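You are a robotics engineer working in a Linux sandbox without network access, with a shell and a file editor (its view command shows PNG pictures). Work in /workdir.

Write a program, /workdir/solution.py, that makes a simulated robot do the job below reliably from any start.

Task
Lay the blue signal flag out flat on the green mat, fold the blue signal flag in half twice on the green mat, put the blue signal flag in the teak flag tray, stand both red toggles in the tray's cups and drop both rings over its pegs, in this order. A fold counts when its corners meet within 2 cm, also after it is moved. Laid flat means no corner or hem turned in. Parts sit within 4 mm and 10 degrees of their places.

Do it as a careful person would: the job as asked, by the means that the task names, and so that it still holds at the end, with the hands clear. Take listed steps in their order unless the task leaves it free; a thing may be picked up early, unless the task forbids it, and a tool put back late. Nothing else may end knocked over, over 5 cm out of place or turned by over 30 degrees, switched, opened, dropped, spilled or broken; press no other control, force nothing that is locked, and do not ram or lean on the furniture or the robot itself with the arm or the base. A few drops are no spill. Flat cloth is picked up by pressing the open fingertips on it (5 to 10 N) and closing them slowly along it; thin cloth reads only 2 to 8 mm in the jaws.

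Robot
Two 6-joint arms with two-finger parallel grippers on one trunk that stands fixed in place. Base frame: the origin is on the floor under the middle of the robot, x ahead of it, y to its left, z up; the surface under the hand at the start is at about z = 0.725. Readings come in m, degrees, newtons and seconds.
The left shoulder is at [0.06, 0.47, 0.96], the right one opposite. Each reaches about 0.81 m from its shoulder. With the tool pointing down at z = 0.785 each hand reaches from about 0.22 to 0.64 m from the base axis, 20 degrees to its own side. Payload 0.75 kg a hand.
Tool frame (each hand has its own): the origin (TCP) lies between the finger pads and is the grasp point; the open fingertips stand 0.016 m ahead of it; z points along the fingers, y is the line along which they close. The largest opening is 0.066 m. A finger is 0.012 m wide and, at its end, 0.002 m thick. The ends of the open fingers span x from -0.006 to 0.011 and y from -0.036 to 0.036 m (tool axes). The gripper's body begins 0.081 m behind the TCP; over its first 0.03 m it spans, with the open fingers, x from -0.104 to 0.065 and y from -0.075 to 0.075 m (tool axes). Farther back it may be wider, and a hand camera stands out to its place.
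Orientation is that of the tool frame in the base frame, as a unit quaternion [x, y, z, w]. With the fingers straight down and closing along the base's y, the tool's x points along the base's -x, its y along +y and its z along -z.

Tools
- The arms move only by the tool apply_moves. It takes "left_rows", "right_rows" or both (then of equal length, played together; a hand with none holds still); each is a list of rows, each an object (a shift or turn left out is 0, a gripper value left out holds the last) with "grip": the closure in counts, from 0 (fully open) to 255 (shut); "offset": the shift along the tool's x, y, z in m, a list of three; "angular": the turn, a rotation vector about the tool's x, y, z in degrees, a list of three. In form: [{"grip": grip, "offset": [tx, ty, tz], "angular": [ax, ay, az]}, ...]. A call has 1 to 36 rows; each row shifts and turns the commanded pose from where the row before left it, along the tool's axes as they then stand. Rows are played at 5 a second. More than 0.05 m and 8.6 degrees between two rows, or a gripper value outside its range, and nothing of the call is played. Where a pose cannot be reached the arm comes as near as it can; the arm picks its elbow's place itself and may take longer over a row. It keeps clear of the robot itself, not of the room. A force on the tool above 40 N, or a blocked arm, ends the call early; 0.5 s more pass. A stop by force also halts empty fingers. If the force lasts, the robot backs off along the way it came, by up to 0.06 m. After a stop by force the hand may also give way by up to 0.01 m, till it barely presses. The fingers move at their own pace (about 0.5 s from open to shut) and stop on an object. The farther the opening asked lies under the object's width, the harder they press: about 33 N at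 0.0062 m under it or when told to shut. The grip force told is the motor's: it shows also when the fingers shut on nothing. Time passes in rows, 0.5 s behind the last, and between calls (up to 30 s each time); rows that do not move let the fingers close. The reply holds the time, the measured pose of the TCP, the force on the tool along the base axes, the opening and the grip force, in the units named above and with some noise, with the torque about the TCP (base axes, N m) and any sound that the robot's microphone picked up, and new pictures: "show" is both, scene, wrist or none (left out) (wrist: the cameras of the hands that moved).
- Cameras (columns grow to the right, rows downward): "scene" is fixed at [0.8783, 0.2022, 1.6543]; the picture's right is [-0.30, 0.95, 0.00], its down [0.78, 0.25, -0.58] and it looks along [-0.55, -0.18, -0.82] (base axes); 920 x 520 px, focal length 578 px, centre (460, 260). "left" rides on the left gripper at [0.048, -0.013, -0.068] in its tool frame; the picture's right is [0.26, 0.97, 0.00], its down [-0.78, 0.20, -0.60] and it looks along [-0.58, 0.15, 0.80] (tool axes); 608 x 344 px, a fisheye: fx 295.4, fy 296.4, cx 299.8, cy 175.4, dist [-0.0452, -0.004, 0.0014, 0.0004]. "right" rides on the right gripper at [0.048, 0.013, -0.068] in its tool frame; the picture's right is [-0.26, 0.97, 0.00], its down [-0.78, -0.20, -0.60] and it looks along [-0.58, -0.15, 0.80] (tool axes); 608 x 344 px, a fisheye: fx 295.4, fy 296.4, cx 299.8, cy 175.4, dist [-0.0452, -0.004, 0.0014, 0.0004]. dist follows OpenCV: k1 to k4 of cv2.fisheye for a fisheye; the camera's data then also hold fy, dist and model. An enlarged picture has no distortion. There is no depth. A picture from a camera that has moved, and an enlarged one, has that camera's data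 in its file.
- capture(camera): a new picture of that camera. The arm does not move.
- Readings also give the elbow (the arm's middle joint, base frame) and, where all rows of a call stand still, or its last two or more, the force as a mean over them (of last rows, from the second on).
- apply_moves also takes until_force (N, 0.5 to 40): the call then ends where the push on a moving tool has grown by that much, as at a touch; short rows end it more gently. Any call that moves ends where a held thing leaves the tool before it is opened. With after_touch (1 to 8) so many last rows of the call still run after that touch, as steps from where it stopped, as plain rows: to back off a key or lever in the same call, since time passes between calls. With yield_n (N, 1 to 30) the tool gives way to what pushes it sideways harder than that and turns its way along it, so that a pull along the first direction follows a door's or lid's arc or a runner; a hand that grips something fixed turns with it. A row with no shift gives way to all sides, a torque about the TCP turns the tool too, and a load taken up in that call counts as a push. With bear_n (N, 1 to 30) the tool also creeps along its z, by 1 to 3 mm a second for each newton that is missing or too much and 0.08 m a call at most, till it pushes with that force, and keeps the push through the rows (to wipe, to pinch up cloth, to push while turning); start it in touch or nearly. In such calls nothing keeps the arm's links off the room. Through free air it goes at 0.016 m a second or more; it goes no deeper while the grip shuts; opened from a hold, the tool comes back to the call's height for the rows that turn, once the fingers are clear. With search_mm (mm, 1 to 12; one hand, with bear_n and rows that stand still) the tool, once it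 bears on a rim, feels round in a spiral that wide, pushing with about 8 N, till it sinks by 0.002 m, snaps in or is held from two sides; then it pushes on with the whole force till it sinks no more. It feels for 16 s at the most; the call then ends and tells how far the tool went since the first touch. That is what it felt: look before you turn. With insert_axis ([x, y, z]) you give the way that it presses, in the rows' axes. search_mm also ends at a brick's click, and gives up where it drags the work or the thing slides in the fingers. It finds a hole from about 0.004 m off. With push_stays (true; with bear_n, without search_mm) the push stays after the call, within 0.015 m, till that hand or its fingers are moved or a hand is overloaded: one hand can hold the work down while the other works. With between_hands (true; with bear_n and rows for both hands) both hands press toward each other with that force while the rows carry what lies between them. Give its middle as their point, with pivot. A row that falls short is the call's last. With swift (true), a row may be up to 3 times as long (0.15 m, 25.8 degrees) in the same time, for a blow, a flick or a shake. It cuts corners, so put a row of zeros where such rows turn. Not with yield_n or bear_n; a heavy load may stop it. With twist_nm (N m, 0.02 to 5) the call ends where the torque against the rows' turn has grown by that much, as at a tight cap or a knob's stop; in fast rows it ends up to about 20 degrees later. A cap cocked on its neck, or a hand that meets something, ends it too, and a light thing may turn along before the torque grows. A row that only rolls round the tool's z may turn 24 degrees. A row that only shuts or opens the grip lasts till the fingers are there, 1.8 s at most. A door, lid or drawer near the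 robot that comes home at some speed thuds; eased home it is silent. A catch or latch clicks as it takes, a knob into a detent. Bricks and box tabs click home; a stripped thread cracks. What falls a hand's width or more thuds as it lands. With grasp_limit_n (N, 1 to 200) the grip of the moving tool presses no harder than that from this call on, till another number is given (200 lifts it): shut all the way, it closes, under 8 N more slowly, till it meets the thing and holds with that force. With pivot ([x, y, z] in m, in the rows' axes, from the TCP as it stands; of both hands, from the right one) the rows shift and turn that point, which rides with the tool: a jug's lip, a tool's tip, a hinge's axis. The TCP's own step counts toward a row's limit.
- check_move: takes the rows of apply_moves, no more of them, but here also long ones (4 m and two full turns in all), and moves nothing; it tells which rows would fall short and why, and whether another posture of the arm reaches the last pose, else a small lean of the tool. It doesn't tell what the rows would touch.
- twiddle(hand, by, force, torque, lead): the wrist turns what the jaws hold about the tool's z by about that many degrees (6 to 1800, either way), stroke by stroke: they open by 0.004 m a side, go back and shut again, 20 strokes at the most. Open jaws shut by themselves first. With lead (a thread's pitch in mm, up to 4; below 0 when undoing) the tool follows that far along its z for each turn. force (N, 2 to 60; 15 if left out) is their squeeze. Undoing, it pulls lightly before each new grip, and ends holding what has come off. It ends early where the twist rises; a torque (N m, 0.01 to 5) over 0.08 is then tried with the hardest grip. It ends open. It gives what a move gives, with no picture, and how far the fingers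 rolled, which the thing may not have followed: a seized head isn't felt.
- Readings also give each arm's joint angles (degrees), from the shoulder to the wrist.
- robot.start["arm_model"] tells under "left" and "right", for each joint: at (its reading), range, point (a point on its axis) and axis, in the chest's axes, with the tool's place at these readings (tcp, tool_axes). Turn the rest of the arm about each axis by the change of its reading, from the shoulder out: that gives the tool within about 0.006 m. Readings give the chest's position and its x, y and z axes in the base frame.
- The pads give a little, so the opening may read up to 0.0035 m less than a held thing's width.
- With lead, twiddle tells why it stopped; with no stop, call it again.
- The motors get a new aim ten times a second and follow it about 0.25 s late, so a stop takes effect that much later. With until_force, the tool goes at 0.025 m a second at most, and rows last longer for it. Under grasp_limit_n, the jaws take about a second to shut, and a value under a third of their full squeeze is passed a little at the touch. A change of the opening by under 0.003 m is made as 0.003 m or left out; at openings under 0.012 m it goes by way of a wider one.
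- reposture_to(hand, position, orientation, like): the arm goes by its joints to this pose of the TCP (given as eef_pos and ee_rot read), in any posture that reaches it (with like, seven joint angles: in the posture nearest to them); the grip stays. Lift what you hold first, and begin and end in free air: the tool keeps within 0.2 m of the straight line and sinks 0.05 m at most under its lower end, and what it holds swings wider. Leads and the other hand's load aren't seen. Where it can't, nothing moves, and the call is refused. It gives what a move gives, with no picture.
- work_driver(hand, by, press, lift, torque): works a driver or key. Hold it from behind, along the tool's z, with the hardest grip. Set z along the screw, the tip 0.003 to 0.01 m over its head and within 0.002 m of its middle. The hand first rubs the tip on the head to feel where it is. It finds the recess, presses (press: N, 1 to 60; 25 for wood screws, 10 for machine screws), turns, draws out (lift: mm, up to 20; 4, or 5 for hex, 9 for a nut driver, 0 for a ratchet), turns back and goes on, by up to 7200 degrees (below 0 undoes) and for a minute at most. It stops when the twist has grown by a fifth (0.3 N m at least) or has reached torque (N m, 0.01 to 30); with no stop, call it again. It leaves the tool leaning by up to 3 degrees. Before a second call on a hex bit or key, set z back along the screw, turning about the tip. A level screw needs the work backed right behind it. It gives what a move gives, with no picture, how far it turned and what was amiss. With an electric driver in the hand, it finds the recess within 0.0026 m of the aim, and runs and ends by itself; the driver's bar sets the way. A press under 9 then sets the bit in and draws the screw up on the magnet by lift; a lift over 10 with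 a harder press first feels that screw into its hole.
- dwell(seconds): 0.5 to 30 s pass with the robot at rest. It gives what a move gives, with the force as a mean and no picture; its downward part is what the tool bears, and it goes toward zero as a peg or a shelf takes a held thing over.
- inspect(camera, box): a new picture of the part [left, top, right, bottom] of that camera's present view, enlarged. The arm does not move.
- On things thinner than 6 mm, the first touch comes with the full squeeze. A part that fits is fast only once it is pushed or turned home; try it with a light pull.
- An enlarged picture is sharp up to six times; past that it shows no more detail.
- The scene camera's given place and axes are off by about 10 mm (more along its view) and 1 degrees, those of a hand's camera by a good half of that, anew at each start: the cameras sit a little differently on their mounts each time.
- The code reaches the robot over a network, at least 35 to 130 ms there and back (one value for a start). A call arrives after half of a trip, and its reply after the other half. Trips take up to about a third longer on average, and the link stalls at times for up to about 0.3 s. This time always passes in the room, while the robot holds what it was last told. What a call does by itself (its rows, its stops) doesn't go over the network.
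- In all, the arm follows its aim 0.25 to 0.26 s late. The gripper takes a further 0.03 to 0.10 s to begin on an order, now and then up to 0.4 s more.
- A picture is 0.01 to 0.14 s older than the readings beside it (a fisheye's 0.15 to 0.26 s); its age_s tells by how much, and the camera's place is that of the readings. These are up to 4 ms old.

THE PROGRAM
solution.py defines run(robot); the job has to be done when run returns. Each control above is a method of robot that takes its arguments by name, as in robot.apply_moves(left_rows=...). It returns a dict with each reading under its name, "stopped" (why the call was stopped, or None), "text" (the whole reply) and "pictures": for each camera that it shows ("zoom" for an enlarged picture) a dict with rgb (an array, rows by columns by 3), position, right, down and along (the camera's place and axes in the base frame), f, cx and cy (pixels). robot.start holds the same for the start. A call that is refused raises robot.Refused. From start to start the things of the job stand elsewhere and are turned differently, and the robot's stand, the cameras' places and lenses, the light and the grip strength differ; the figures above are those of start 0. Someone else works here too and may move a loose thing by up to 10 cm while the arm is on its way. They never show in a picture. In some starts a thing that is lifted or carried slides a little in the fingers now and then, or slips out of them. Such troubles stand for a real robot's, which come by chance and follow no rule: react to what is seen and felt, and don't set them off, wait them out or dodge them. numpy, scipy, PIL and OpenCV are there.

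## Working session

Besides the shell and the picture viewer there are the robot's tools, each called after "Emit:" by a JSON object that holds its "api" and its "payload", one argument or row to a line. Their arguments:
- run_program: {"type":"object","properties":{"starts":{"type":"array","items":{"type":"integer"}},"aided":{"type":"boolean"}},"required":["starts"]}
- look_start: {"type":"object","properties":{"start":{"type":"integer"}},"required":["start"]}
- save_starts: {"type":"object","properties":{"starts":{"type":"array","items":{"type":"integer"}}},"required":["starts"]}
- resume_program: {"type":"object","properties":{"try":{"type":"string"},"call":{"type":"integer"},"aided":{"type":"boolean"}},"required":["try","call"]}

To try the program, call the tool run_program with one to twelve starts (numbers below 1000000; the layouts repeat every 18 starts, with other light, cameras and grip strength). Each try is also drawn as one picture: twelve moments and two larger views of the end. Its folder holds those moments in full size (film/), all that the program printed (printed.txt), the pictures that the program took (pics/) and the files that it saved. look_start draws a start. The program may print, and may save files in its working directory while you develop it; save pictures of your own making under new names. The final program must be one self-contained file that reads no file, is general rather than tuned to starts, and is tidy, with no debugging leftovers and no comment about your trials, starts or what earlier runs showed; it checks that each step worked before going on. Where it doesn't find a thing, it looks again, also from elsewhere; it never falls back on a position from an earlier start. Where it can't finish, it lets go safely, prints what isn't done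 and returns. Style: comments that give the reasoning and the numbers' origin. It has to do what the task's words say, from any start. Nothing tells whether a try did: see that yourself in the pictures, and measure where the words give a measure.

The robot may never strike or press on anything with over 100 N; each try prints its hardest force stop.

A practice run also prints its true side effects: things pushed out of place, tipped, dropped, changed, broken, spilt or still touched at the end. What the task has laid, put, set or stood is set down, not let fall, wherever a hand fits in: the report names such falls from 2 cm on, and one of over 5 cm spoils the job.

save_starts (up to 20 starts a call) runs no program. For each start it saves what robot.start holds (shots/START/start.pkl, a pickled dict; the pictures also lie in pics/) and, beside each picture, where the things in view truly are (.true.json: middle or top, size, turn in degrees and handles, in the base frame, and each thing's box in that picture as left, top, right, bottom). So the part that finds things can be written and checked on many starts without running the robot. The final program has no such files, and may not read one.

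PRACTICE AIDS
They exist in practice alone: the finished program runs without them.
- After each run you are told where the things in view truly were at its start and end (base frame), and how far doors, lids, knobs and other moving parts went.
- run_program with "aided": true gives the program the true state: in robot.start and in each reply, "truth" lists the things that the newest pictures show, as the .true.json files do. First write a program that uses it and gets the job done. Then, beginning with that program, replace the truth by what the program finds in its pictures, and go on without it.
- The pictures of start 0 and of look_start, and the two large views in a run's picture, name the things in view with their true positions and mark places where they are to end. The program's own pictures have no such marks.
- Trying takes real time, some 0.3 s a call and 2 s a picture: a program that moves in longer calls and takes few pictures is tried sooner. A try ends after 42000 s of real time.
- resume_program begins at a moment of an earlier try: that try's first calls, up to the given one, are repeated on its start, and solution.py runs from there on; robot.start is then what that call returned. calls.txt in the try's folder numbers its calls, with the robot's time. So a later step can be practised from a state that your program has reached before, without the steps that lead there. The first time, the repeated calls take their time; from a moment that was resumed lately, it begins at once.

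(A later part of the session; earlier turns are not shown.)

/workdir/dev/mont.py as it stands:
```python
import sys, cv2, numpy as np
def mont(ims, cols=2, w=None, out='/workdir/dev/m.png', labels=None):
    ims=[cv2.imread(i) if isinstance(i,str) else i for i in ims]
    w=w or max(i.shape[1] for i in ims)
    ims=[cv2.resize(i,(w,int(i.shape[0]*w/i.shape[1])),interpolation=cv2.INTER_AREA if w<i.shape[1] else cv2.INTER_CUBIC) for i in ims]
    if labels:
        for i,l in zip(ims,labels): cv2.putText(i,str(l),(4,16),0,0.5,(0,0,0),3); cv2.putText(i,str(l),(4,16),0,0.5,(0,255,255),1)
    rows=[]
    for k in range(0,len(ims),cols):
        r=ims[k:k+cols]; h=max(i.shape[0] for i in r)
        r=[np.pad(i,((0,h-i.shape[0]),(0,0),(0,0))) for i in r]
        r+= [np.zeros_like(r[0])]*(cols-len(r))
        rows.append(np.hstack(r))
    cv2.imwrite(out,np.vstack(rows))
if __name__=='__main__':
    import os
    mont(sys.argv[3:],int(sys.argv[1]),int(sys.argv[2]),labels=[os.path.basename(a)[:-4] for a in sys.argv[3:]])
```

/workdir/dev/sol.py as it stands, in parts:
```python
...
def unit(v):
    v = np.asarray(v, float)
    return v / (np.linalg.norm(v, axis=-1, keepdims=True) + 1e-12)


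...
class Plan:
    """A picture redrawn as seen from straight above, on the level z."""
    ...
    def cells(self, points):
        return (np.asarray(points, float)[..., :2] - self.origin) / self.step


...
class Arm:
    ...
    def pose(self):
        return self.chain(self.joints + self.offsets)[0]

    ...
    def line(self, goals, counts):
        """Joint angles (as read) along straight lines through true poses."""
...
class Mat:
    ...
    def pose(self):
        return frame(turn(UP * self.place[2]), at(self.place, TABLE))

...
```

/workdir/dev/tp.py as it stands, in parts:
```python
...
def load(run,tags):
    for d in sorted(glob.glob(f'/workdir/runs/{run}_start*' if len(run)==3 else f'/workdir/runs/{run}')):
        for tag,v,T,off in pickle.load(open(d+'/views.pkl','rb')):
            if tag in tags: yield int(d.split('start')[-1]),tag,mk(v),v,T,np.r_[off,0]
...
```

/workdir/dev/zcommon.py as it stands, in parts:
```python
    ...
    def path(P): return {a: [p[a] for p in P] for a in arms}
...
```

```bash
cd /workdir; for s in 264 265 266 267 268 269 270 271 272 273 274 275; do echo "== $s"; grep -h "^P \|^Q \|short\|FORCED\|ROLLED\|TROUBLE\|^S hung\|STOP\|UNREACH" runs/064_start$s/log.txt | grep -v "Q down\|Q scooped\|Q in \|Q seen" | cut -c1-150 | head -16; done
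```

```text
== 264
   short [9, 128, 2, 181] [122, 153] False width 252
   short [3, 11, 2, 16] [11, 9] True width 372
FORCED DRAPE
S hung     t59 l[233,250,282]w1.7 r[236,-91,280]w1.6 C [[218,254,41],[220,-88,38],[237,-104,276],[241,266,273]] d03 233 d12 239 MAX 429 open 0.12 top 
   short [58, 31, 71, 7] [13, 11] False width 379
S hung     t91 l[236,253,284]w2.0 r[236,-92,282]w1.9 C [[220,259,105],[221,-72,112],[235,-101,274],[244,271,278]] d03 175 d12 165 MAX 398 open 0.09 to
   short [102, 28, 134, 11] [15, 10] True width 377
S hung     t123 l[236,251,280]w2.0 r[238,-91,281]w1.8 C [[216,267,146],[221,-76,148],[235,-100,264],[242,268,269]] d03 126 d12 119 MAX 386 open 0.13 t
   short [152, 28, 175, 9] [15, 12] False width 373
S hung     t154 l[234,251,284]w2.3 r[236,-92,280]w1.7 C [[212,260,195],[217,-80,201],[231,-98,251],[241,266,273]] d03 83 d12 55 MAX 365 open 0.12 top 
   short [192, 27, 224, 16] [18, 12] True width 373
S hung     t192 l[237,251,284]w2.0 r[234,-91,281]w2.2 C [[231,261,248],[213,-86,254],[233,-105,288],[244,262,265]] d03 21 d12 44 MAX 368 open 0.1 top 
   short [244, 17, 255, 13] [22, 17] True width 374
S hung     t226 l[237,250,280]w2.3 r[235,-93,280]w2.3 C [[234,267,275],[233,-92,280],[234,-104,283],[237,273,278]] d03 7 d12 12 MAX 377 open 0.05 top 
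   short [277, 14, 270, 12] [14, 12] True width 374
S hung     t258 l[236,252,284]w2.2 r[234,-91,278]w2.3 C [[233,266,279],[232,-88,277],[233,-102,282],[237,271,282]] d03 7 d12 15 MAX 373 open 0.09 top 
== 265
   short [9, 129, 1, 182] [122, 154] False width 251
ROLLED 1
   short [1, 8, 1, 43] [7, 35] True width 372
   short [2, 10, 2, 7] [9, 3] True width 376
P FOLD1   t79 L short/in/z [7, -2] [2, 0] R [9, -8] [13, 3] at [369, 155] [363, -211] 0.46 0.738
Q FOLD2   t139 MAX 24 H 23 at [334,-20] [[-11,-8,3],[7,-5,0],[-1,3,0],[4,10,0]] top 0.751 w65.9 w20.0 
Q SQ      t160 MAX 27 H 27 at [315,-3] [[-13,-8,1],[6,-5,0],[-3,6,0],[10,8,0]] top 0.751 w11.8 w11.1 
Q SQ      t176 MAX 41 H 20 at [294,10] [[-11,-5,36],[6,-4,0],[-2,7,0],[7,3,0]] top 0.762 w12.2 w11.1 
Q STOWED  t209 MAX 22 H 21 at [363,-411] [[-9,4,10],[6,-11,6],[-2,3,7],[6,4,6]] top 0.766 w65.5 w65.9 
== 266
   short [7, 126, 1, 182] [121, 153] False width 254
   short [2, 6, 1, 14] [7, 8] True width 377
P FOLD1   t62 L short/in/z [-12, 28] [9, 0] R [4, -5] [10, 3] at [368, 123] [358, -248] 0.47 0.741
Q FOLD2   t102 MAX 42 H 42 at [334,-26] [[-20,-10,0],[10,9,0],[10,19,0],[2,-18,0]] top 0.763 w66.0 w19.6 
Q SQ      t126 MAX 23 H 23 at [308,-2] [[-11,4,4],[3,-2,0],[-1,6,0],[9,-9,0]] top 0.76 w11.8 w13.7 
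Q STOWED  t159 MAX 25 H 25 at [430,-436] [[-12,1,13],[4,-2,6],[-3,5,6],[12,-4,7]] top 0.766 w65.8 w66.0 
== 267
   short [9, 127, 2, 181] [121, 153] False width 254
   short [45, 57, 82, 39] [45, 37] True width 364
S hung     t59 l[243,142,281]w1.7 r[242,-200,282]w1.7 C [[246,89,107],[268,-182,122],[244,-214,280],[254,156,276]] d03 182 d12 163 MAX 372 open 0.09 t
   short [103, 82, 161, 12] [76, 22] False width 369
S hung     t90 l[241,142,282]w1.7 r[243,-199,283]w1.7 C [[233,87,153],[258,-194,198],[247,-213,278],[246,151,276]] d03 139 d12 83 MAX 364 open 0.08 to
   short [138, 85, 200, 17] [81, 52] False width 367
S hung     t123 l[240,137,283]w2.0 r[241,-198,282]w2.2 C [[227,100,191],[218,-196,240],[244,-209,274],[240,157,281]] d03 107 d12 45 MAX 366 open 0.08 
   short [169, 54, 233, 22] [41, 57] False width 383
S hung     t155 l[241,136,281]w2.0 r[242,-200,282]w2.0 C [[237,93,194],[222,-204,241],[247,-208,263],[240,151,281]] d03 105 d12 34 MAX 360 open 0.08 t
   short [173, 60, 256, 0] [57, 39] False width 384
S hung     t187 l[242,140,282]w2.2 r[243,-201,283]w2.0 C [[215,121,240],[223,-216,268],[246,-198,279],[242,163,281]] d03 65 d12 31 MAX 380 open 0.07 t
   short [207, 39, 267, 4] [35, 4] True width 391
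S hung     t218 l[242,142,281]w2.2 r[242,-202,283]w1.7 C [[217,130,248],[243,-213,302],[243,-195,250],[242,160,286]] d03 54 d12 55 MAX 373 open 0.1 to
   short [220, 68, 251, 2] [57, 2] True width 386
S hung     t249 l[240,136,285]w2.2 r[241,-196,283]w2.0 C [[242,128,254],[239,-221,305],[241,-211,282],[241,162,285]] d03 46 d12 25 MAX 384 open 0.06 t
   short [242, 33, 285, 4] [33, 4] True width 381
== 268
   short [9, 129, 2, 182] [123, 154] False width 251
   short [4, 19, -2, 19] [19, 14] True width 366
FORCED DRAPE
S hung     t59 l[244,251,286]w1.6 r[245,-94,282]w1.6 C [[241,246,47],[213,-83,46],[242,-108,281],[255,268,279]] d03 233 d12 238 MAX 424 open 0.1 top 1
   short [63, 31, 52, 11] [25, 17] True width 372
S hung     t90 l[244,251,281]w1.9 r[241,-93,282]w1.6 C [[262,250,102],[216,-91,97],[245,-102,262],[255,266,272]] d03 171 d12 168 MAX 399 open 0.1 top 
   short [102, 30, 106, 12] [22, 11] True width 372
S hung     t121 l[240,251,283]w1.9 r[243,-93,283]w1.6 C [[245,242,138],[205,-102,150],[240,-109,283],[251,269,275]] d03 140 d12 138 MAX 394 open 0.12 
   short [136, 29, 147, 8] [21, 22] True width 375
S hung     t152 l[240,249,282]w2.4 r[240,-91,281]w1.9 C [[228,256,170],[207,-104,184],[238,-103,280],[256,270,277]] d03 111 d12 101 MAX 388 open 0.1 t
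   short [166, 24, 192, 9] [14, 11] True width 378
S hung     t183 l[243,248,286]w2.4 r[245,-91,284]w1.6 C [[208,253,202],[227,-102,211],[239,-97,236],[256,266,282]] d03 94 d12 28 MAX 376 open 0.16 top
   short [189, 18, 230, 8] [14, 17] True width 375
S hung     t219 l[244,250,280]w1.9 r[244,-92,281]w1.9 C [[270,250,252],[229,-99,265],[241,-106,281],[250,264,276]] d03 34 d12 21 MAX 370 open 0.09 top
   short [249, 25, 267, 8] [22, 18] True width 380
S hung     t252 l[246,251,285]w1.6 r[243,-91,278]w2.2 C [[244,259,268],[238,-106,274],[241,-106,279],[252,257,238]] d03 31 d12 6 MAX 365 open 0.07 top
== 269
   short [8, 127, 1, 182] [127, 181] True width 253
ROLLED -1
   short [-3, 6, 0, 22] [5, 13] True width 374
P FOLD1   t61 L short/in/z [-8, 30] [8, 0] R [11, -5] [13, 3] at [364, 156] [365, -216] 0.48 0.741
Q FOLD2   t101 MAX 45 H 45 at [314,-48] [[-2,18,7],[10,-25,0],[-16,7,0],[8,0,10]] top 0.758 w65.8 w19.9 
Q SQ      t122 MAX 50 H 49 at [287,-28] [[-1,21,8],[11,-27,0],[-16,6,0],[6,0,3]] top 0.758 w12.3 w10.9 
Q SQ      t135 MAX 51 H 49 at [268,-11] [[2,20,14],[10,-28,0],[-16,7,0],[5,0,2]] top 0.758 w11.8 w10.9 
Q SQ      t188 MAX 29 H 26 at [398,-407] [[12,13,18],[-4,-8,6],[-10,3,6],[3,-9,7]] top 0.764 w65.8 w12.0 
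Q SQ      t203 MAX 31 H 30 at [391,-393] [[11,14,14],[-3,-13,6],[-5,5,7],[-4,-8,13]] top 0.764 w65.8 w11.5 
Q STOWED  t205 MAX 31 H 30 at [391,-393] [[11,14,14],[-3,-13,6],[-5,5,7],[-4,-8,13]] top 0.764 w65.8 w65.8 
== 270
   short [8, 128, 2, 181] [126, 153] False width 252
   short [3, 8, 1, 15] [8, 6] True width 373
P FOLD1   t64 L short/in/z [-3, 18] [0, 0] R [10, -5] [10, 2] at [363, 167] [362, -208] 0.49 0.74
Q FOLD2   t106 MAX 37 H 37 at [321,-32] [[-3,-1,1],[5,10,0],[-4,14,0],[1,-23,1]] top 0.757 w66.1 w20.0 
Q SQ      t128 MAX 38 H 38 at [296,-15] [[0,-9,8],[4,13,0],[-6,17,0],[1,-20,1]] top 0.756 w12.2 w11.0 
Q SQ      t149 MAX 32 H 32 at [273,7] [[2,-8,12],[5,12,0],[-6,14,0],[-1,-18,1]] top 0.759 w12.2 w11.0 
Q SQ      t169 MAX 28 H 28 at [248,25] [[2,-10,11],[5,12,0],[-6,12,0],[-1,-16,1]] top 0.758 w11.7 w11.0 
TROUBLE the flag's corners do not meet
== 271
   short [9, 126, 1, 182] [126, 181] True width 253
   short [0, 11, 0, 15] [11, 8] True width 372
P FOLD1   t63 L short/in/z [-5, 30] [8, 0] R [8, -5] [10, 3] at [366, 157] [360, -216] 0.5 0.743
Q FOLD2   t106 MAX 39 H 39 at [329,-31] [[3,4,10],[-4,6,0],[-10,12,0],[10,-22,1]] top 0.751 w66.0 w20.0 
Q SQ      t128 MAX 34 H 31 at [314,-15] [[-5,-3,10],[0,8,0],[-5,12,13],[9,-16,1]] top 0.751 w12.0 w11.0 
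Q STOWED  t162 MAX 33 H 31 at [449,-392] [[-3,3,16],[1,6,6],[-7,9,19],[9,-18,8]] top 0.765 w65.6 w66.0 
== 272
   short [9, 129, 0, 182] [126, 154] False width 251
   short [1, 8, -3, 14] [7, 6] True width 373
P FOLD1   t65 L short/in/z [1, 1] [0, 0] R [0, -13] [15, 3] at [367, 219] [356, -147] 0.47 0.743
Q FOLD2   t122 MAX 23 H 23 at [325,94] [[6,6,0],[-8,-10,0],[-9,-1,0],[10,5,0]] top 0.758 w19.9 w65.9 
Q SQ      t140 MAX 15 H 15 at [311,112] [[1,5,5],[-3,-9,0],[-2,0,1],[4,3,0]] top 0.759 w12.3 w11.6 
Q STOWED  t175 MAX 16 H 16 at [430,-354] [[1,7,7],[0,-9,6],[0,-1,6],[0,2,6]] top 0.763 w65.9 w65.9 
== 273
   short [8, 129, 2, 182] [123, 153] False width 251
   short [-1, 6, -2, 22] [5, 12] True width 375
P FOLD1   t64 L short/in/z [3, -3] [1, 0] R [10, -4] [13, 3] at [369, 156] [365, -215] 0.47 0.74
Q FOLD2   t106 MAX 13 H 13 at [324,-26] [[-2,-6,3],[2,0,0],[-7,2,0],[6,3,1]] top 0.758 w65.9 w19.7 
Q SQ      t129 MAX 22 H 19 at [302,0] [[-5,-8,10],[0,-1,0],[-6,5,0],[10,4,0]] top 0.758 w12.5 w13.8 
Q SQ      t146 MAX 24 H 24 at [284,23] [[-4,-2,11],[1,2,0],[-10,2,5],[13,-3,7]] top 0.758 w12.0 w13.8 
Q STOWED  t178 MAX 25 H 25 at [381,-402] [[-4,-2,18],[0,1,6],[-10,5,10],[13,-4,13]] top 0.767 w65.9 w65.9 
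== 274
   short [9, 128, 2, 181] [123, 153] False width 252
   short [0, 13, 1, 13] [12, 5] True width 374
P FOLD1   t63 L short/in/z [-1, -3] [1, 0] R [7, -3] [12, 3] at [363, 156] [362, -216] 0.46 0.74
Q FOLD2   t103 MAX 11 H 10 at [321,-27] [[-3,1,3],[7,-1,0],[-3,-2,0],[-1,3,0]] top 0.753 w65.9 w19.7 
Q SQ      t125 MAX 11 H 10 at [309,-2] [[-2,1,7],[5,-4,0],[-1,-2,0],[-1,4,1]] top 0.753 w11.5 w13.9 
Q STOWED  t156 MAX 15 H 13 at [370,-369] [[1,6,13],[3,-7,6],[-3,-4,7],[0,4,10]] top 0.763 w65.5 w65.9 
== 275
   short [9, 127, 1, 182] [125, 154] False width 253
   short [3, 13, -1, 19] [13, 13] True width 368
P FOLD1   t63 L short/in/z [-2, -3] [0, 0] R [7, -8] [12, 2] at [361, 155] [360, -212] 0.47 0.741
Q FOLD2   t101 MAX 14 H 14 at [321,-25] [[4,0,1],[-4,-4,0],[-7,5,0],[6,0,1]] top 0.759 w66.0 w19.8 
Q SQ      t123 MAX 12 H 11 at [315,4] [[0,0,2],[1,-2,0],[-2,7,0],[1,-4,2]] top 0.76 w11.6 w10.8 
Q STOWED  t154 MAX 10 H 10 at [369,-378] [[-1,0,8],[3,-3,6],[-3,5,6],[0,-4,7]] top 0.766 w66.0 w66.0 
```

```bash
cd /workdir; ls -l --time-style=full-iso runs/064_start*/log.txt | awk '{print $7,$9}' | cut -c1-8,19-; ls runs | grep -c 063; head -24 runs/064_start267/log.txt | cut -c1-190; echo; head -20 runs/064_start266/log.txt | cut -c1-190; ls runs/064_start267 | head -30
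```

```text
11:15:25 runs/064_start264/log.txt
10:54:21 runs/064_start265/log.txt
10:46:04 runs/064_start266/log.txt
11:11:45 runs/064_start267/log.txt
11:14:10 runs/064_start268/log.txt
10:54:44 runs/064_start269/log.txt
10:47:48 runs/064_start270/log.txt
10:47:40 runs/064_start271/log.txt
10:48:28 runs/064_start272/log.txt
10:50:59 runs/064_start273/log.txt
10:47:52 runs/064_start274/log.txt
10:45:36 runs/064_start275/log.txt
0
   V tray t4 [369, -395] -14.7 err [-5, 1] -0.7
   A wall     t9 r [ 356.7 -518.    14.6] w5.9 F [-2.6 -0.9  4.9] 
   A slid     t11 r [ 390.6 -585.8   14.2] w5.9 F [-4.1  1.8 -1.3] 
   V tray t15 [400, -466] -14.3 err [-7, 1] -0.3
   V outer [0, 0] [-2, 4] [-2, 1] [-3, 2]
   V exact [-24, 6] [-1, 4] [-1, -1] [11, 28]
   short [9, 127, 2, 181] [121, 153] False width 254
S flat=False t20 C [[281,85,0],[272,-169,11],[572,-161,0],[576,34,2]] d03 299 d12 300 MAX 381 open 0.63 top 0.755 
     stroke l -0.04 z2.0 F14 w66.1 | r -0.09 z3.0 F14 w65.8 | 
     stroke l -0.20 z2.1 F11 w66.1 | r -0.14 z2.7 F8 w65.8 | 
     stroke l -0.32 z2.1 F9 w66.1 | r -0.16 z2.8 F7 w65.5 | 
     stroke l -0.17 z2.0 F9 w65.8 | r 0.16 z2.7 F10 w66.1 | 
   aim l[-0.7 -0.6  2.3] r[-0.8 -1.3  2.8]
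   V outer [1, 3] [-2, 5] [-1, 0] [7, -1]
   V exact [7, 12] [-2, 3] [1, -1] [5, 2]
   short [45, 57, 82, 39] [45, 37] True width 364
S flat=False t38 C [[306,130,0],[299,-193,16],[518,-195,0],[561,141,11]] d03 255 d12 220 MAX 425 open 0.7 top 0.757 
   aim l[-0.7  0.2  0.7] r[ 2.2 -0.9  1.4]
     stroke l -0.03 z0.7 F17 w44.0 | r -0.04 z1.1 F13 w44.0 | 
     stroke l -0.03 z0.5 F15 w33.3 | r -0.14 z1.2 F16 w32.2 | 
     stroke l -0.04 z0.5 F15 w26.6 | r 0.18 z1.2 F15 w26.9 | 
     stroke l 0.04 z0.4 F16 w19.0 | r -0.16 z1.2 F19 w18.8 | 
     stroke l 0.03 z0.5 F15 w11.2 | r -0.16 z1.0 F15 w12.9 | 
     stroke l 0.03 z0.5 F15 w1.7 | r 0.07 z1.1 F12 w1.7 | 

   V tray t4 [469, -418] 18.0 err [1, -1] -0.0
   A wall     t9 r [ 522.8 -528.    12.6] w5.8 F [-4.4  0.2  1.9] 
   A slid     t10 r [ 523.5 -574.1   12.7] w5.8 F [-5.7  2.1 -2.6] 
   V tray t14 [472, -463] 16.5 err [1, -1] 0.5
   V outer [-2, -2] [-1, 1] [0, 3] [-1, 3]
   V exact [-24, 3] [1, 0] [1, 1] [10, 31]
   short [7, 126, 1, 182] [121, 153] False width 254
S flat=False t20 C [[326,43,0],[317,-211,11],[617,-203,0],[621,-8,2]] d03 299 d12 300 MAX 381 open 0.63 top 0.755 
     stroke l -0.01 z1.5 F16 w65.5 | r 0.09 z2.3 F12 w65.8 | 
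     stroke l -0.04 z1.0 F12 w66.0 | r -0.11 z2.2 F7 w65.8 | 
     stroke l -0.01 z0.9 F12 w66.0 | r 0.05 z1.7 F8 w65.8 | 
     stroke l -0.38 z1.5 F10 w66.0 | r -0.02 z1.8 F8 w66.0 | 
   aim l[-2.2  3.1  1.5] r[1.2 1.5 2.1]
   V outer [-3, -1] [-1, 1] [0, 2] [4, 1]
   V exact [-1, -2] [1, 1] [1, 0] [-2, 6]
   short [2, 6, 1, 14] [7, 8] True width 377
S flat=True t37 C [[325,129,0],[320,-245,11],[620,-246,0],[623,119,12]] d03 298 d12 300 MAX 477 open 1.0 top 0.741 
   aim l[-2.4  1.3 -0. ] r[0.1 2.3 0.7]
     stroke l -0.06 z-0.0 F16 w43.9 | r -0.16 z0.5 F16 w43.0 | 
     stroke l 0.11 z-0.3 F18 w32.5 | r 0.31 z0.5 F19 w33.4 | 
calls.txt
film
film.png
log.txt
pics
printed.txt
s01_trayr.jpg
s02_trayr.jpg
s03_sidesl.jpg
s04_sidesr.jpg
s05_sidesl.jpg
s06_sidesr.jpg
s07_sidesl.jpg
s08_sidesr.jpg
s09_sidesl.jpg
s10_sidesr.jpg
s11_sidesl.jpg
s12_sidesr.jpg
s13_sidesl.jpg
s14_sidesr.jpg
s15_sidesl.jpg
s16_sidesr.jpg
s17_sidesl.jpg
s18_sidesr.jpg
s19_sidesl.jpg
s20_sidesr.jpg
solution.py
views.pkl
```

```bash
cd /workdir; python3 dev/mont.py 2 760 $(ls runs/064_start267/s*sides*.jpg | head -4) $(ls runs/064_start264/s*sides*.jpg | sed -n 5,6p)
```

```text
(no output)
```

View /workdir/dev/m.png

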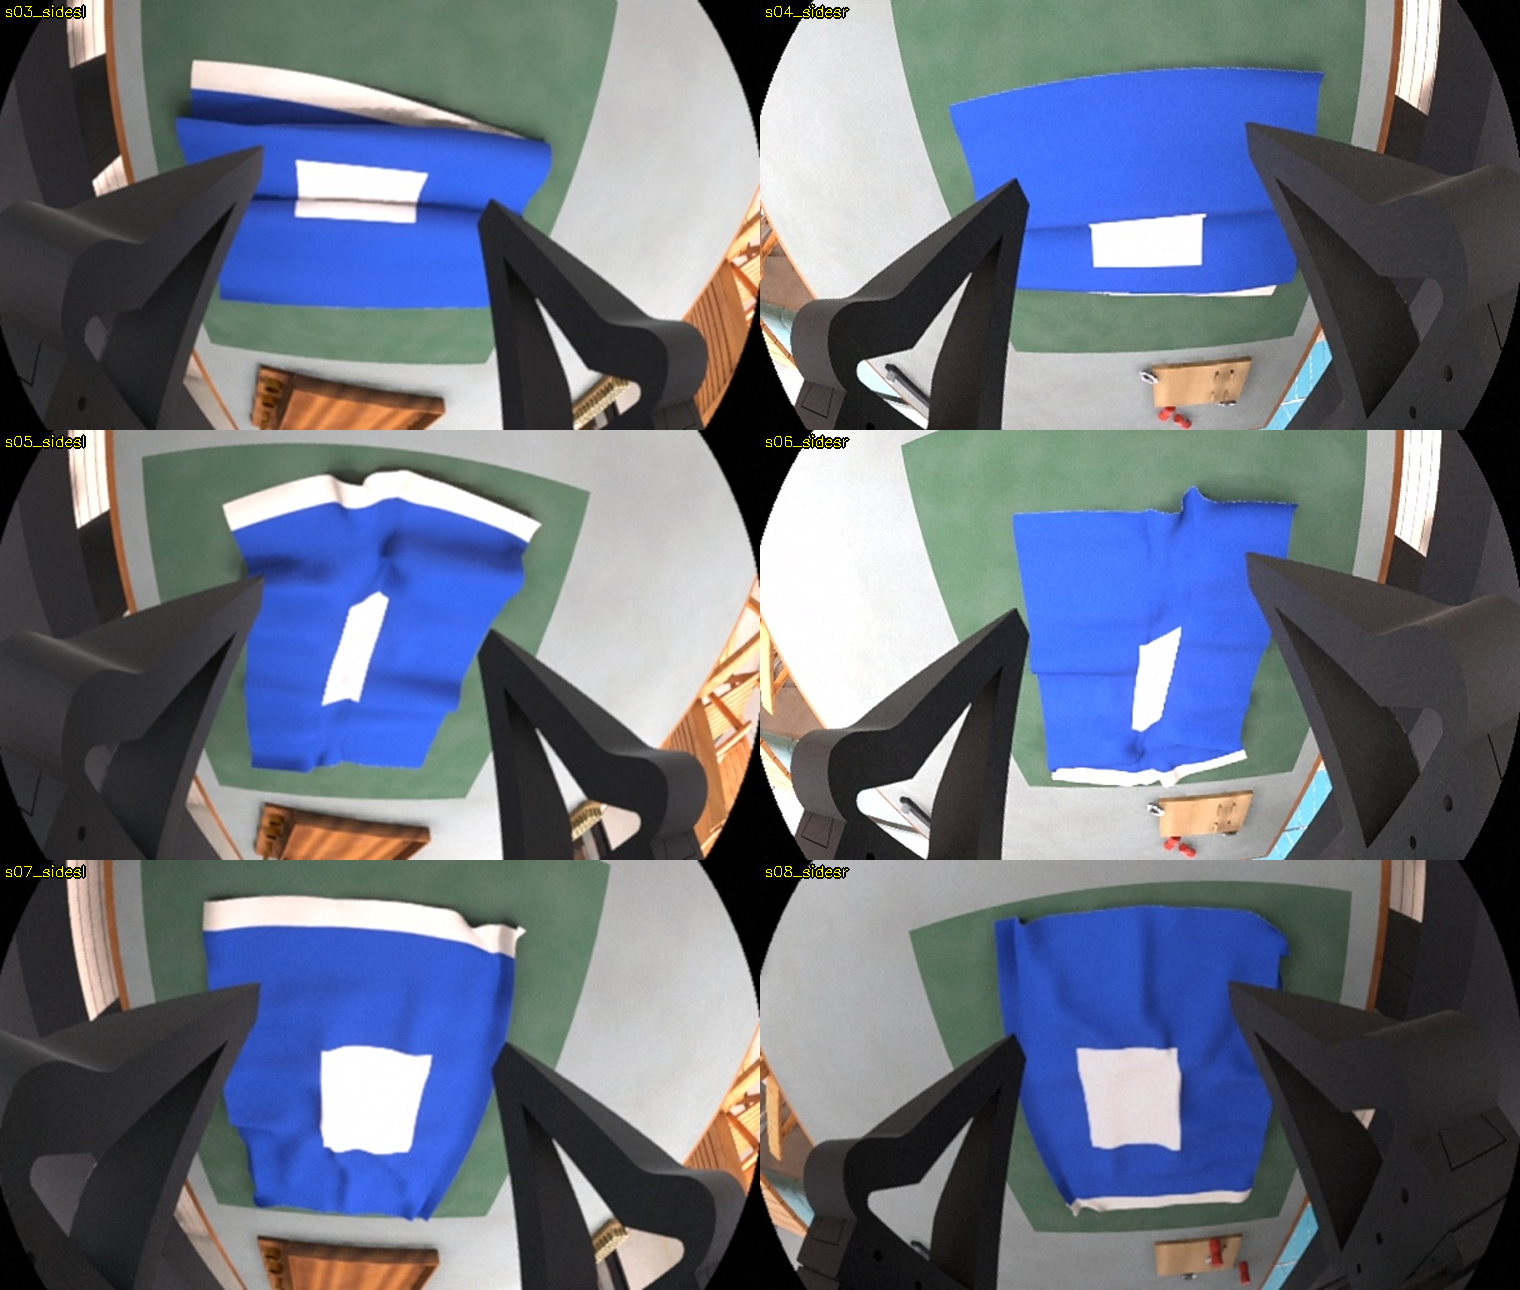

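```bash
cd /workdir; cp -r src src_064; cat > /tmp/first.py <<'E'
import sys,pickle,numpy as np,cv2
sys.path[:0]=['/workdir/dev']
import sol as S
class V(S.View):
    def __init__(s,d): s.rgb=d['rgb'].astype(np.float32); s.focal=d['focal']; s.centre=d['centre']; s.dist=d['dist']; s.pose=d['pose']; s.eye=s.pose[:3,3]
ims=[]
for run,st in [('064',267),('064',266),('060',263),('064',274)]:
    W=pickle.load(open(f'/workdir/runs/{run}_start{st}/views.pkl','rb'))
    tag,d,T,off=[w for w in W if w[0]=='sides' and w[1]['who']=='left'][0]
    C=np.array([t for t in T if t['name']=='blue signal flag'][0]['own_corners'])+np.r_[off,0]
    P=S.Plan(V(d),C[0]+[0.13,-0.035,0],np.array([0.16,0.06]),0.726,0.0004)
    im=np.clip(P.rgb[...,::-1],0,255).astype(np.uint8).copy()
    al=S.unit(C[3]-C[0])
    for s in (0.072,0.102,0.138,0.168):
        p=C[0]+al*s; a=P.cells(p+[0,0.02,0]).astype(int); b=P.cells(p+[0,-0.04,0]).astype(int)
        cv2.line(im,tuple(map(int,a)),tuple(map(int,b)),(0,0,255),1)
    cv2.putText(im,f'{run} {st}',(5,20),0,0.6,(0,255,255),1)
    ims.append(im)
cv2.imwrite('/workdir/dev/m.png',np.vstack([np.hstack(ims[:2]),np.hstack(ims[2:])]))
E
python3 /tmp/first.py; for r in 058 059 060 061; do for d in runs/${r}_start*; do echo "$(basename $d | sed s/_start/:/) $(grep -h '^Q \(FOLD2\|SQ\|STOWED\|END\)' $d/log.txt | awk '{printf "%s %s/%s  ", substr($2,1,2),$5,$7}')"; done; done
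```

```text
058:252 FO 32/31  SQ 6/4  ST 7/6  EN 7/6  
058:253 FO 20/19  SQ 17/10  ST 15/12  EN 14/11  
058:254 FO 24/18  SQ 16/11  ST 17/16  EN 17/15  
058:255 FO 32/31  SQ 10/10  ST 13/13  EN 13/13  
058:256 FO 55/52  SQ 31/27  SQ 43/41  ST 43/41  EN 47/46  
058:257 FO 26/25  SQ 12/12  SQ 20/20  SQ 16/16  SQ 18/17  ST 18/17  EN 19/18  
058:258 FO 28/25  SQ 19/18  SQ 29/28  SQ 47/47  SQ 44/44  ST 44/44  EN 44/44  
058:259 FO 44/44  SQ 17/17  SQ 19/19  SQ 23/23  ST 23/23  EN 22/22  
058:260 FO 22/21  SQ 32/19  SQ 30/19  SQ 24/22  ST 24/22  EN 22/21  
058:261 FO 27/26  SQ 12/6  ST 19/15  EN 18/14  
058:262 FO 42/41  SQ 39/39  ST 43/43  EN 43/43  
058:263 FO 23/22  SQ 12/4  ST 16/10  EN 15/8  
059:258 FO 28/25  SQ 17/17  
060:252 FO 44/44  SQ 39/37  SQ 45/41  EN 46/42  
060:253 FO 48/45  SQ 30/30  SQ 26/26  SQ 20/20  EN 20/20  
060:254 FO 61/61  SQ 19/15  SQ 24/22  SQ 20/8  EN 20/8  
060:255 FO 31/30  SQ 16/9  SQ 15/10  EN 15/10  
060:256 FO 31/31  SQ 27/21  SQ 23/22  EN 23/22  
060:257 FO 38/36  SQ 35/34  SQ 28/26  SQ 23/18  EN 23/18  
060:258 FO 47/47  SQ 14/14  SQ 13/11  EN 13/11  
060:259 FO 17/13  SQ 15/12  SQ 18/14  EN 18/14  
060:260 FO 36/36  SQ 24/23  SQ 30/29  SQ 38/34  EN 38/34  
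060:261 FO 21/21  SQ 32/29  SQ 36/30  SQ 19/15  EN 19/15  
060:262 FO 38/35  SQ 12/12  SQ 10/9  EN 10/9  
060:263 
061:252 FO 25/25  SQ 13/13  EN 13/13  
061:253 FO 20/19  SQ 24/24  SQ 9/7  EN 9/7  
061:254 FO 22/21  SQ 18/18  EN 18/18  
061:255 FO 39/38  SQ 28/23  SQ 17/16  EN 17/16  
061:256 FO 46/45  SQ 13/9  EN 13/9  
061:257 FO 72/71  SQ 79/78  EN 79/78  
061:258 FO 26/26  SQ 26/24  EN 26/24  
061:259 FO 42/42  SQ 14/14  EN 14/14  
061:260 FO 31/31  SQ 35/22  SQ 17/17  EN 17/17  
061:261 FO 46/46  SQ 19/19  EN 19/19  
061:262 FO 19/15  SQ 11/10  EN 11/10  
061:263 FO 31/30  SQ 18/16  EN 18/16  
```

View /workdir/dev/m.png

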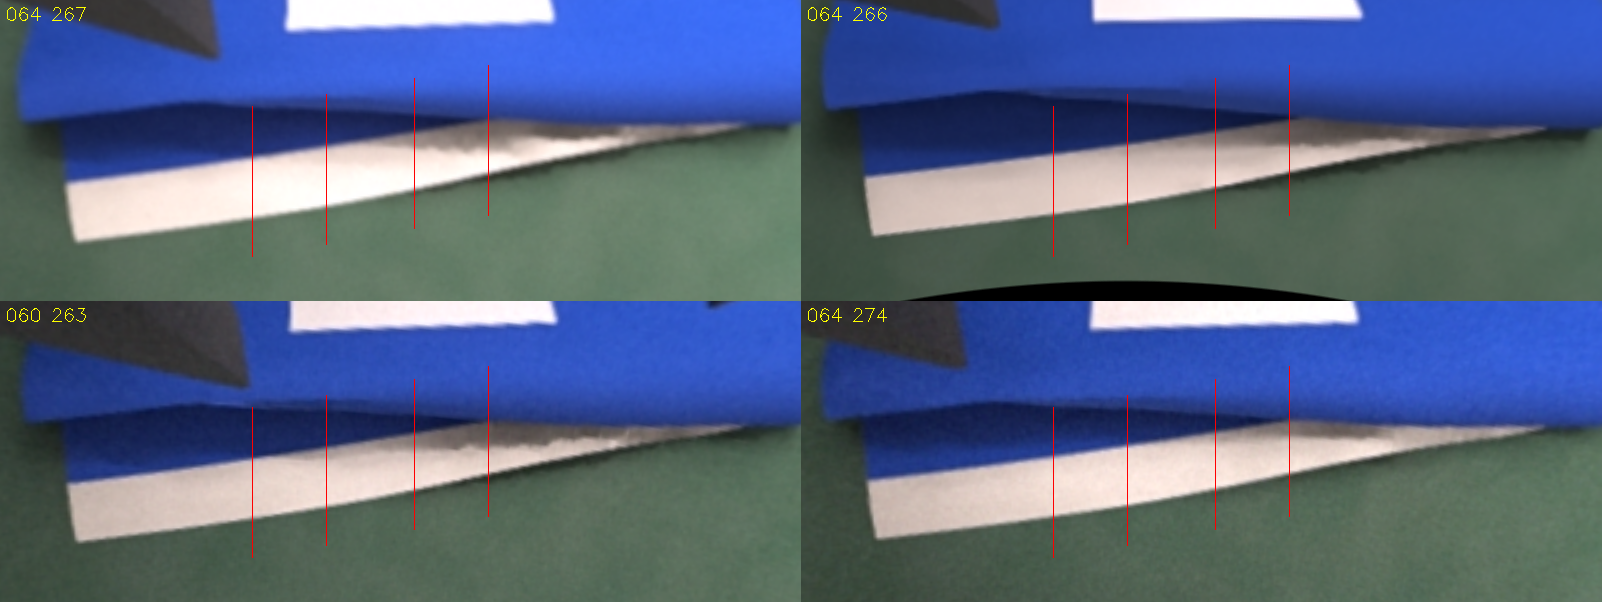

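```bash
cd /workdir; python3 dev/mont.py 3 520 $(for s in 266 269 270 271 274 273; do ls runs/064_start$s/s*layersl.jpg | head -1; done) $(for s in 266 270 271 273 265 274; do ls runs/064_start$s/s*tipsl.jpg | sed -n 2p; done); for r in 058 060 061; do grep -h "^P FOLD1" runs/${r}_start*/log.txt | cut -c14-70 | paste - - - | head -4; done; for s in 265 272 273 274 275; do grep -h "tips W\|squeeze" runs/064_start$s/log.txt | cut -c1-170; echo; done
```

```text
 L short/in/z [-4, 9] [3, 12] R [3, -3] [0, 0] at [445, 1	 L short/in/z [14, 9] [2, 14] R [14, -1] [0, 0] at [460, 	 L short/in/z [3, 8] [3, 13] R [1, -1] [0, 0] at [451, 22
 L short/in/z [-7, 11] [2, 15] R [-3, -1] [0, 1] at [441,	 L short/in/z [-5, 15] [4, 17] R [9, -6] [0, 0] at [447, 	 L short/in/z [-2, 11] [3, 14] R [4, -4] [0, 0] at [443, 
 L short/in/z [4, 9] [3, 13] R [7, -2] [0, 0] at [446, 16	 L short/in/z [-4, 8] [3, 13] R [-1, -3] [0, 0] at [446, 	 L short/in/z [6, 6] [2, 15] R [7, -3] [0, 0] at [461, 15
 L short/in/z [-8, 12] [3, 12] R [0, -6] [0, 0] at [446, 	 L short/in/z [6, 14] [3, 16] R [-2, -19] [0, 0] at [448,	 L short/in/z [-4, 6] [3, 15] R [-1, 1] [0, 0] at [442, 2
 L short/in/z [-5, 16] [3, 12] R [5, -2] [0, 0] at [451, 	 L short/in/z [1, 8] [3, 12] R [2, -2] [0, 0] at [451, 16	 L short/in/z [-2, 9] [3, 11] R [-1, -2] [0, 0] at [450, 
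 L short/in/z [0, 5] [3, 11] R [-3, 3] [0, 0] at [447, 15	 L short/in/z [2, 6] [3, 12] R [3, 1] [0, 1] at [449, 157	 L short/in/z [4, 8] [4, 14] R [4, -2] [0, 0] at [450, 16
 L short/in/z [3, 7] [3, 11] R [2, -2] [0, 0] at [448, 15	 L short/in/z [5, 4] [3, 13] R [5, 2] [0, 1] at [448, 216	 L short/in/z [8, 3] [3, 12] R [-7, 4] [0, 0] at [458, 15
 L short/in/z [-2, 4] [3, 12] R [-6, -1] [0, 1] at [450, 	 L short/in/z [8, 3] [3, 13] R [-7, 3] [0, 0] at [457, 15	
 L short/in/z [-6, 8] [3, 15] R [-1, 0] [0, 1] at [442, 1	 L short/in/z [-3, 10] [2, 12] R [9, -5] [0, 0] at [449, 	 L short/in/z [5, 5] [3, 13] R [1, 1] [0, 1] at [455, 215
 L short/in/z [-10, 10] [3, 13] R [-2, 0] [0, 1] at [440,	 L short/in/z [6, 3] [3, 14] R [-6, 3] [0, 1] at [455, 15	 L short/in/z [3, 10] [3, 17] R [2, -2] [0, 0] at [445, 1
 L short/in/z [7, 9] [3, 12] R [10, -4] [0, 0] at [453, 1	 L short/in/z [-3, 6] [3, 16] R [-5, 0] [0, 1] at [447, 2	 L short/in/z [5, 6] [3, 11] R [1, 1] [0, 1] at [459, 156
 L short/in/z [0, 9] [3, 16] R [-5, 2] [0, 0] at [456, 21	 L short/in/z [1, 6] [3, 12] R [-3, 3] [0, 1] at [449, 15	 L short/in/z [2, 8] [2, 16] R [-1, 1] [0, 0] at [455, 21
   tips W [[-12, -9], [1, 9]] B [[-2, 3]] spread 23 near off [-11, -12] true [[-11, -8], [7, -5], [-1, 3], [4, 10]]
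   squeeze l 29 out 135 sq 144 lean 10 [[12, 8], [0, -6], [11, -8], [11, -15]]
   tips W [[-12, -9]] B [[-3, 4]] spread 16 near off [9, -12] true [[-13, -8], [6, -5], [-3, 6], [10, 8]]
   squeeze l 26 out 135 sq 158 lean 10 [[12, 3], [-3, -7], [8, -13], [-2, -20]]
   tips W [[-8, -2], [4, 1]] B [] spread 13 near off [6, -10] true [[-10, -1], [6, -6], [-3, 5], [7, 1]]
   tips W [[5, 4]] B [] spread 0 near off [8, 10] true [[-9, 4], [6, -11], [-2, 3], [6, 4]]

   tips W [[6, 5]] B [[-8, -1]] spread 16 near off [12, 3] true [[6, 6], [-8, -10], [-9, -1], [10, 5]]
   squeeze l 26 out 124 sq 102 lean 10 [[13, -4], [0, 13], [9, 12], [11, -8]]
   tips W [[1, 3]] B [[-3, -2]] spread 6 near off [9, -9] true [[1, 5], [-3, -9], [-2, 0], [4, 3]]
   tips W [[1, 7]] B [] spread 0 near off [-2, 1] true [[1, 7], [0, -9], [0, -1], [0, 2]]

   tips W [[-3, -7], [3, 3]] B [[-9, 2]] spread 13 near off [3, -10] true [[-2, -6], [2, 0], [-7, 2], [6, 3]]
   squeeze l 26 out 129 sq 148 lean 10 [[12, 0], [12, -7], [21, -4], [10, -12]]
   tips W [[-4, -11], [8, 2]] B [[-8, 4]] spread 18 near off [18, -23] true [[-5, -8], [0, -1], [-6, 5], [10, 4]]
   squeeze l 26 out 129 sq 135 lean 10 [[15, 6], [16, -2], [25, -2], [13, -13]]
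   tips W [[-2, -5]] B [[0, 2]] spread 7 near off [17, -22] true [[-4, -2], [1, 2], [-10, 2], [13, -3]]
   tips W [[2, -7], [10, -5]] B [[-5, 5], [3, 3]] spread 18 near off [6, 8] true [[-4, -2], [0, 1], [-10, 5], [13, -4]]

   tips W [[-3, 5]] B [] spread 0 near off [-3, -2] true [[-3, 1], [7, -1], [-3, -2], [-1, 3]]
   squeeze l 26 out 135 sq 126 lean 10 [[9, 14], [2, 8], [7, 16], [10, 11]]
   tips W [[-2, 5]] B [] spread 0 near off [12, -9] true [[-2, 1], [5, -4], [-1, -2], [-1, 4]]
   tips W [[0, 4]] B [[-4, -3]] spread 8 near off [-3, 4] true [[1, 6], [3, -7], [-3, -4], [0, 4]]

   tips W [[2, 1]] B [[-8, 7]] spread 12 near off [7, 5] true [[4, 0], [-4, -4], [-7, 5], [6, 0]]
   squeeze l 26 out 122 sq 112 lean 10 [[11, 10], [11, 19], [20, 18], [11, 8]]
   tips W [[1, -3]] B [[-4, 7]] spread 11 near off [13, -19] true [[0, 0], [1, -2], [-2, 7], [1, -4]]
   tips W [[1, -2]] B [[-2, 7]] spread 9 near off [6, 5] true [[-1, 0], [3, -3], [-3, 5], [0, -4]]
```

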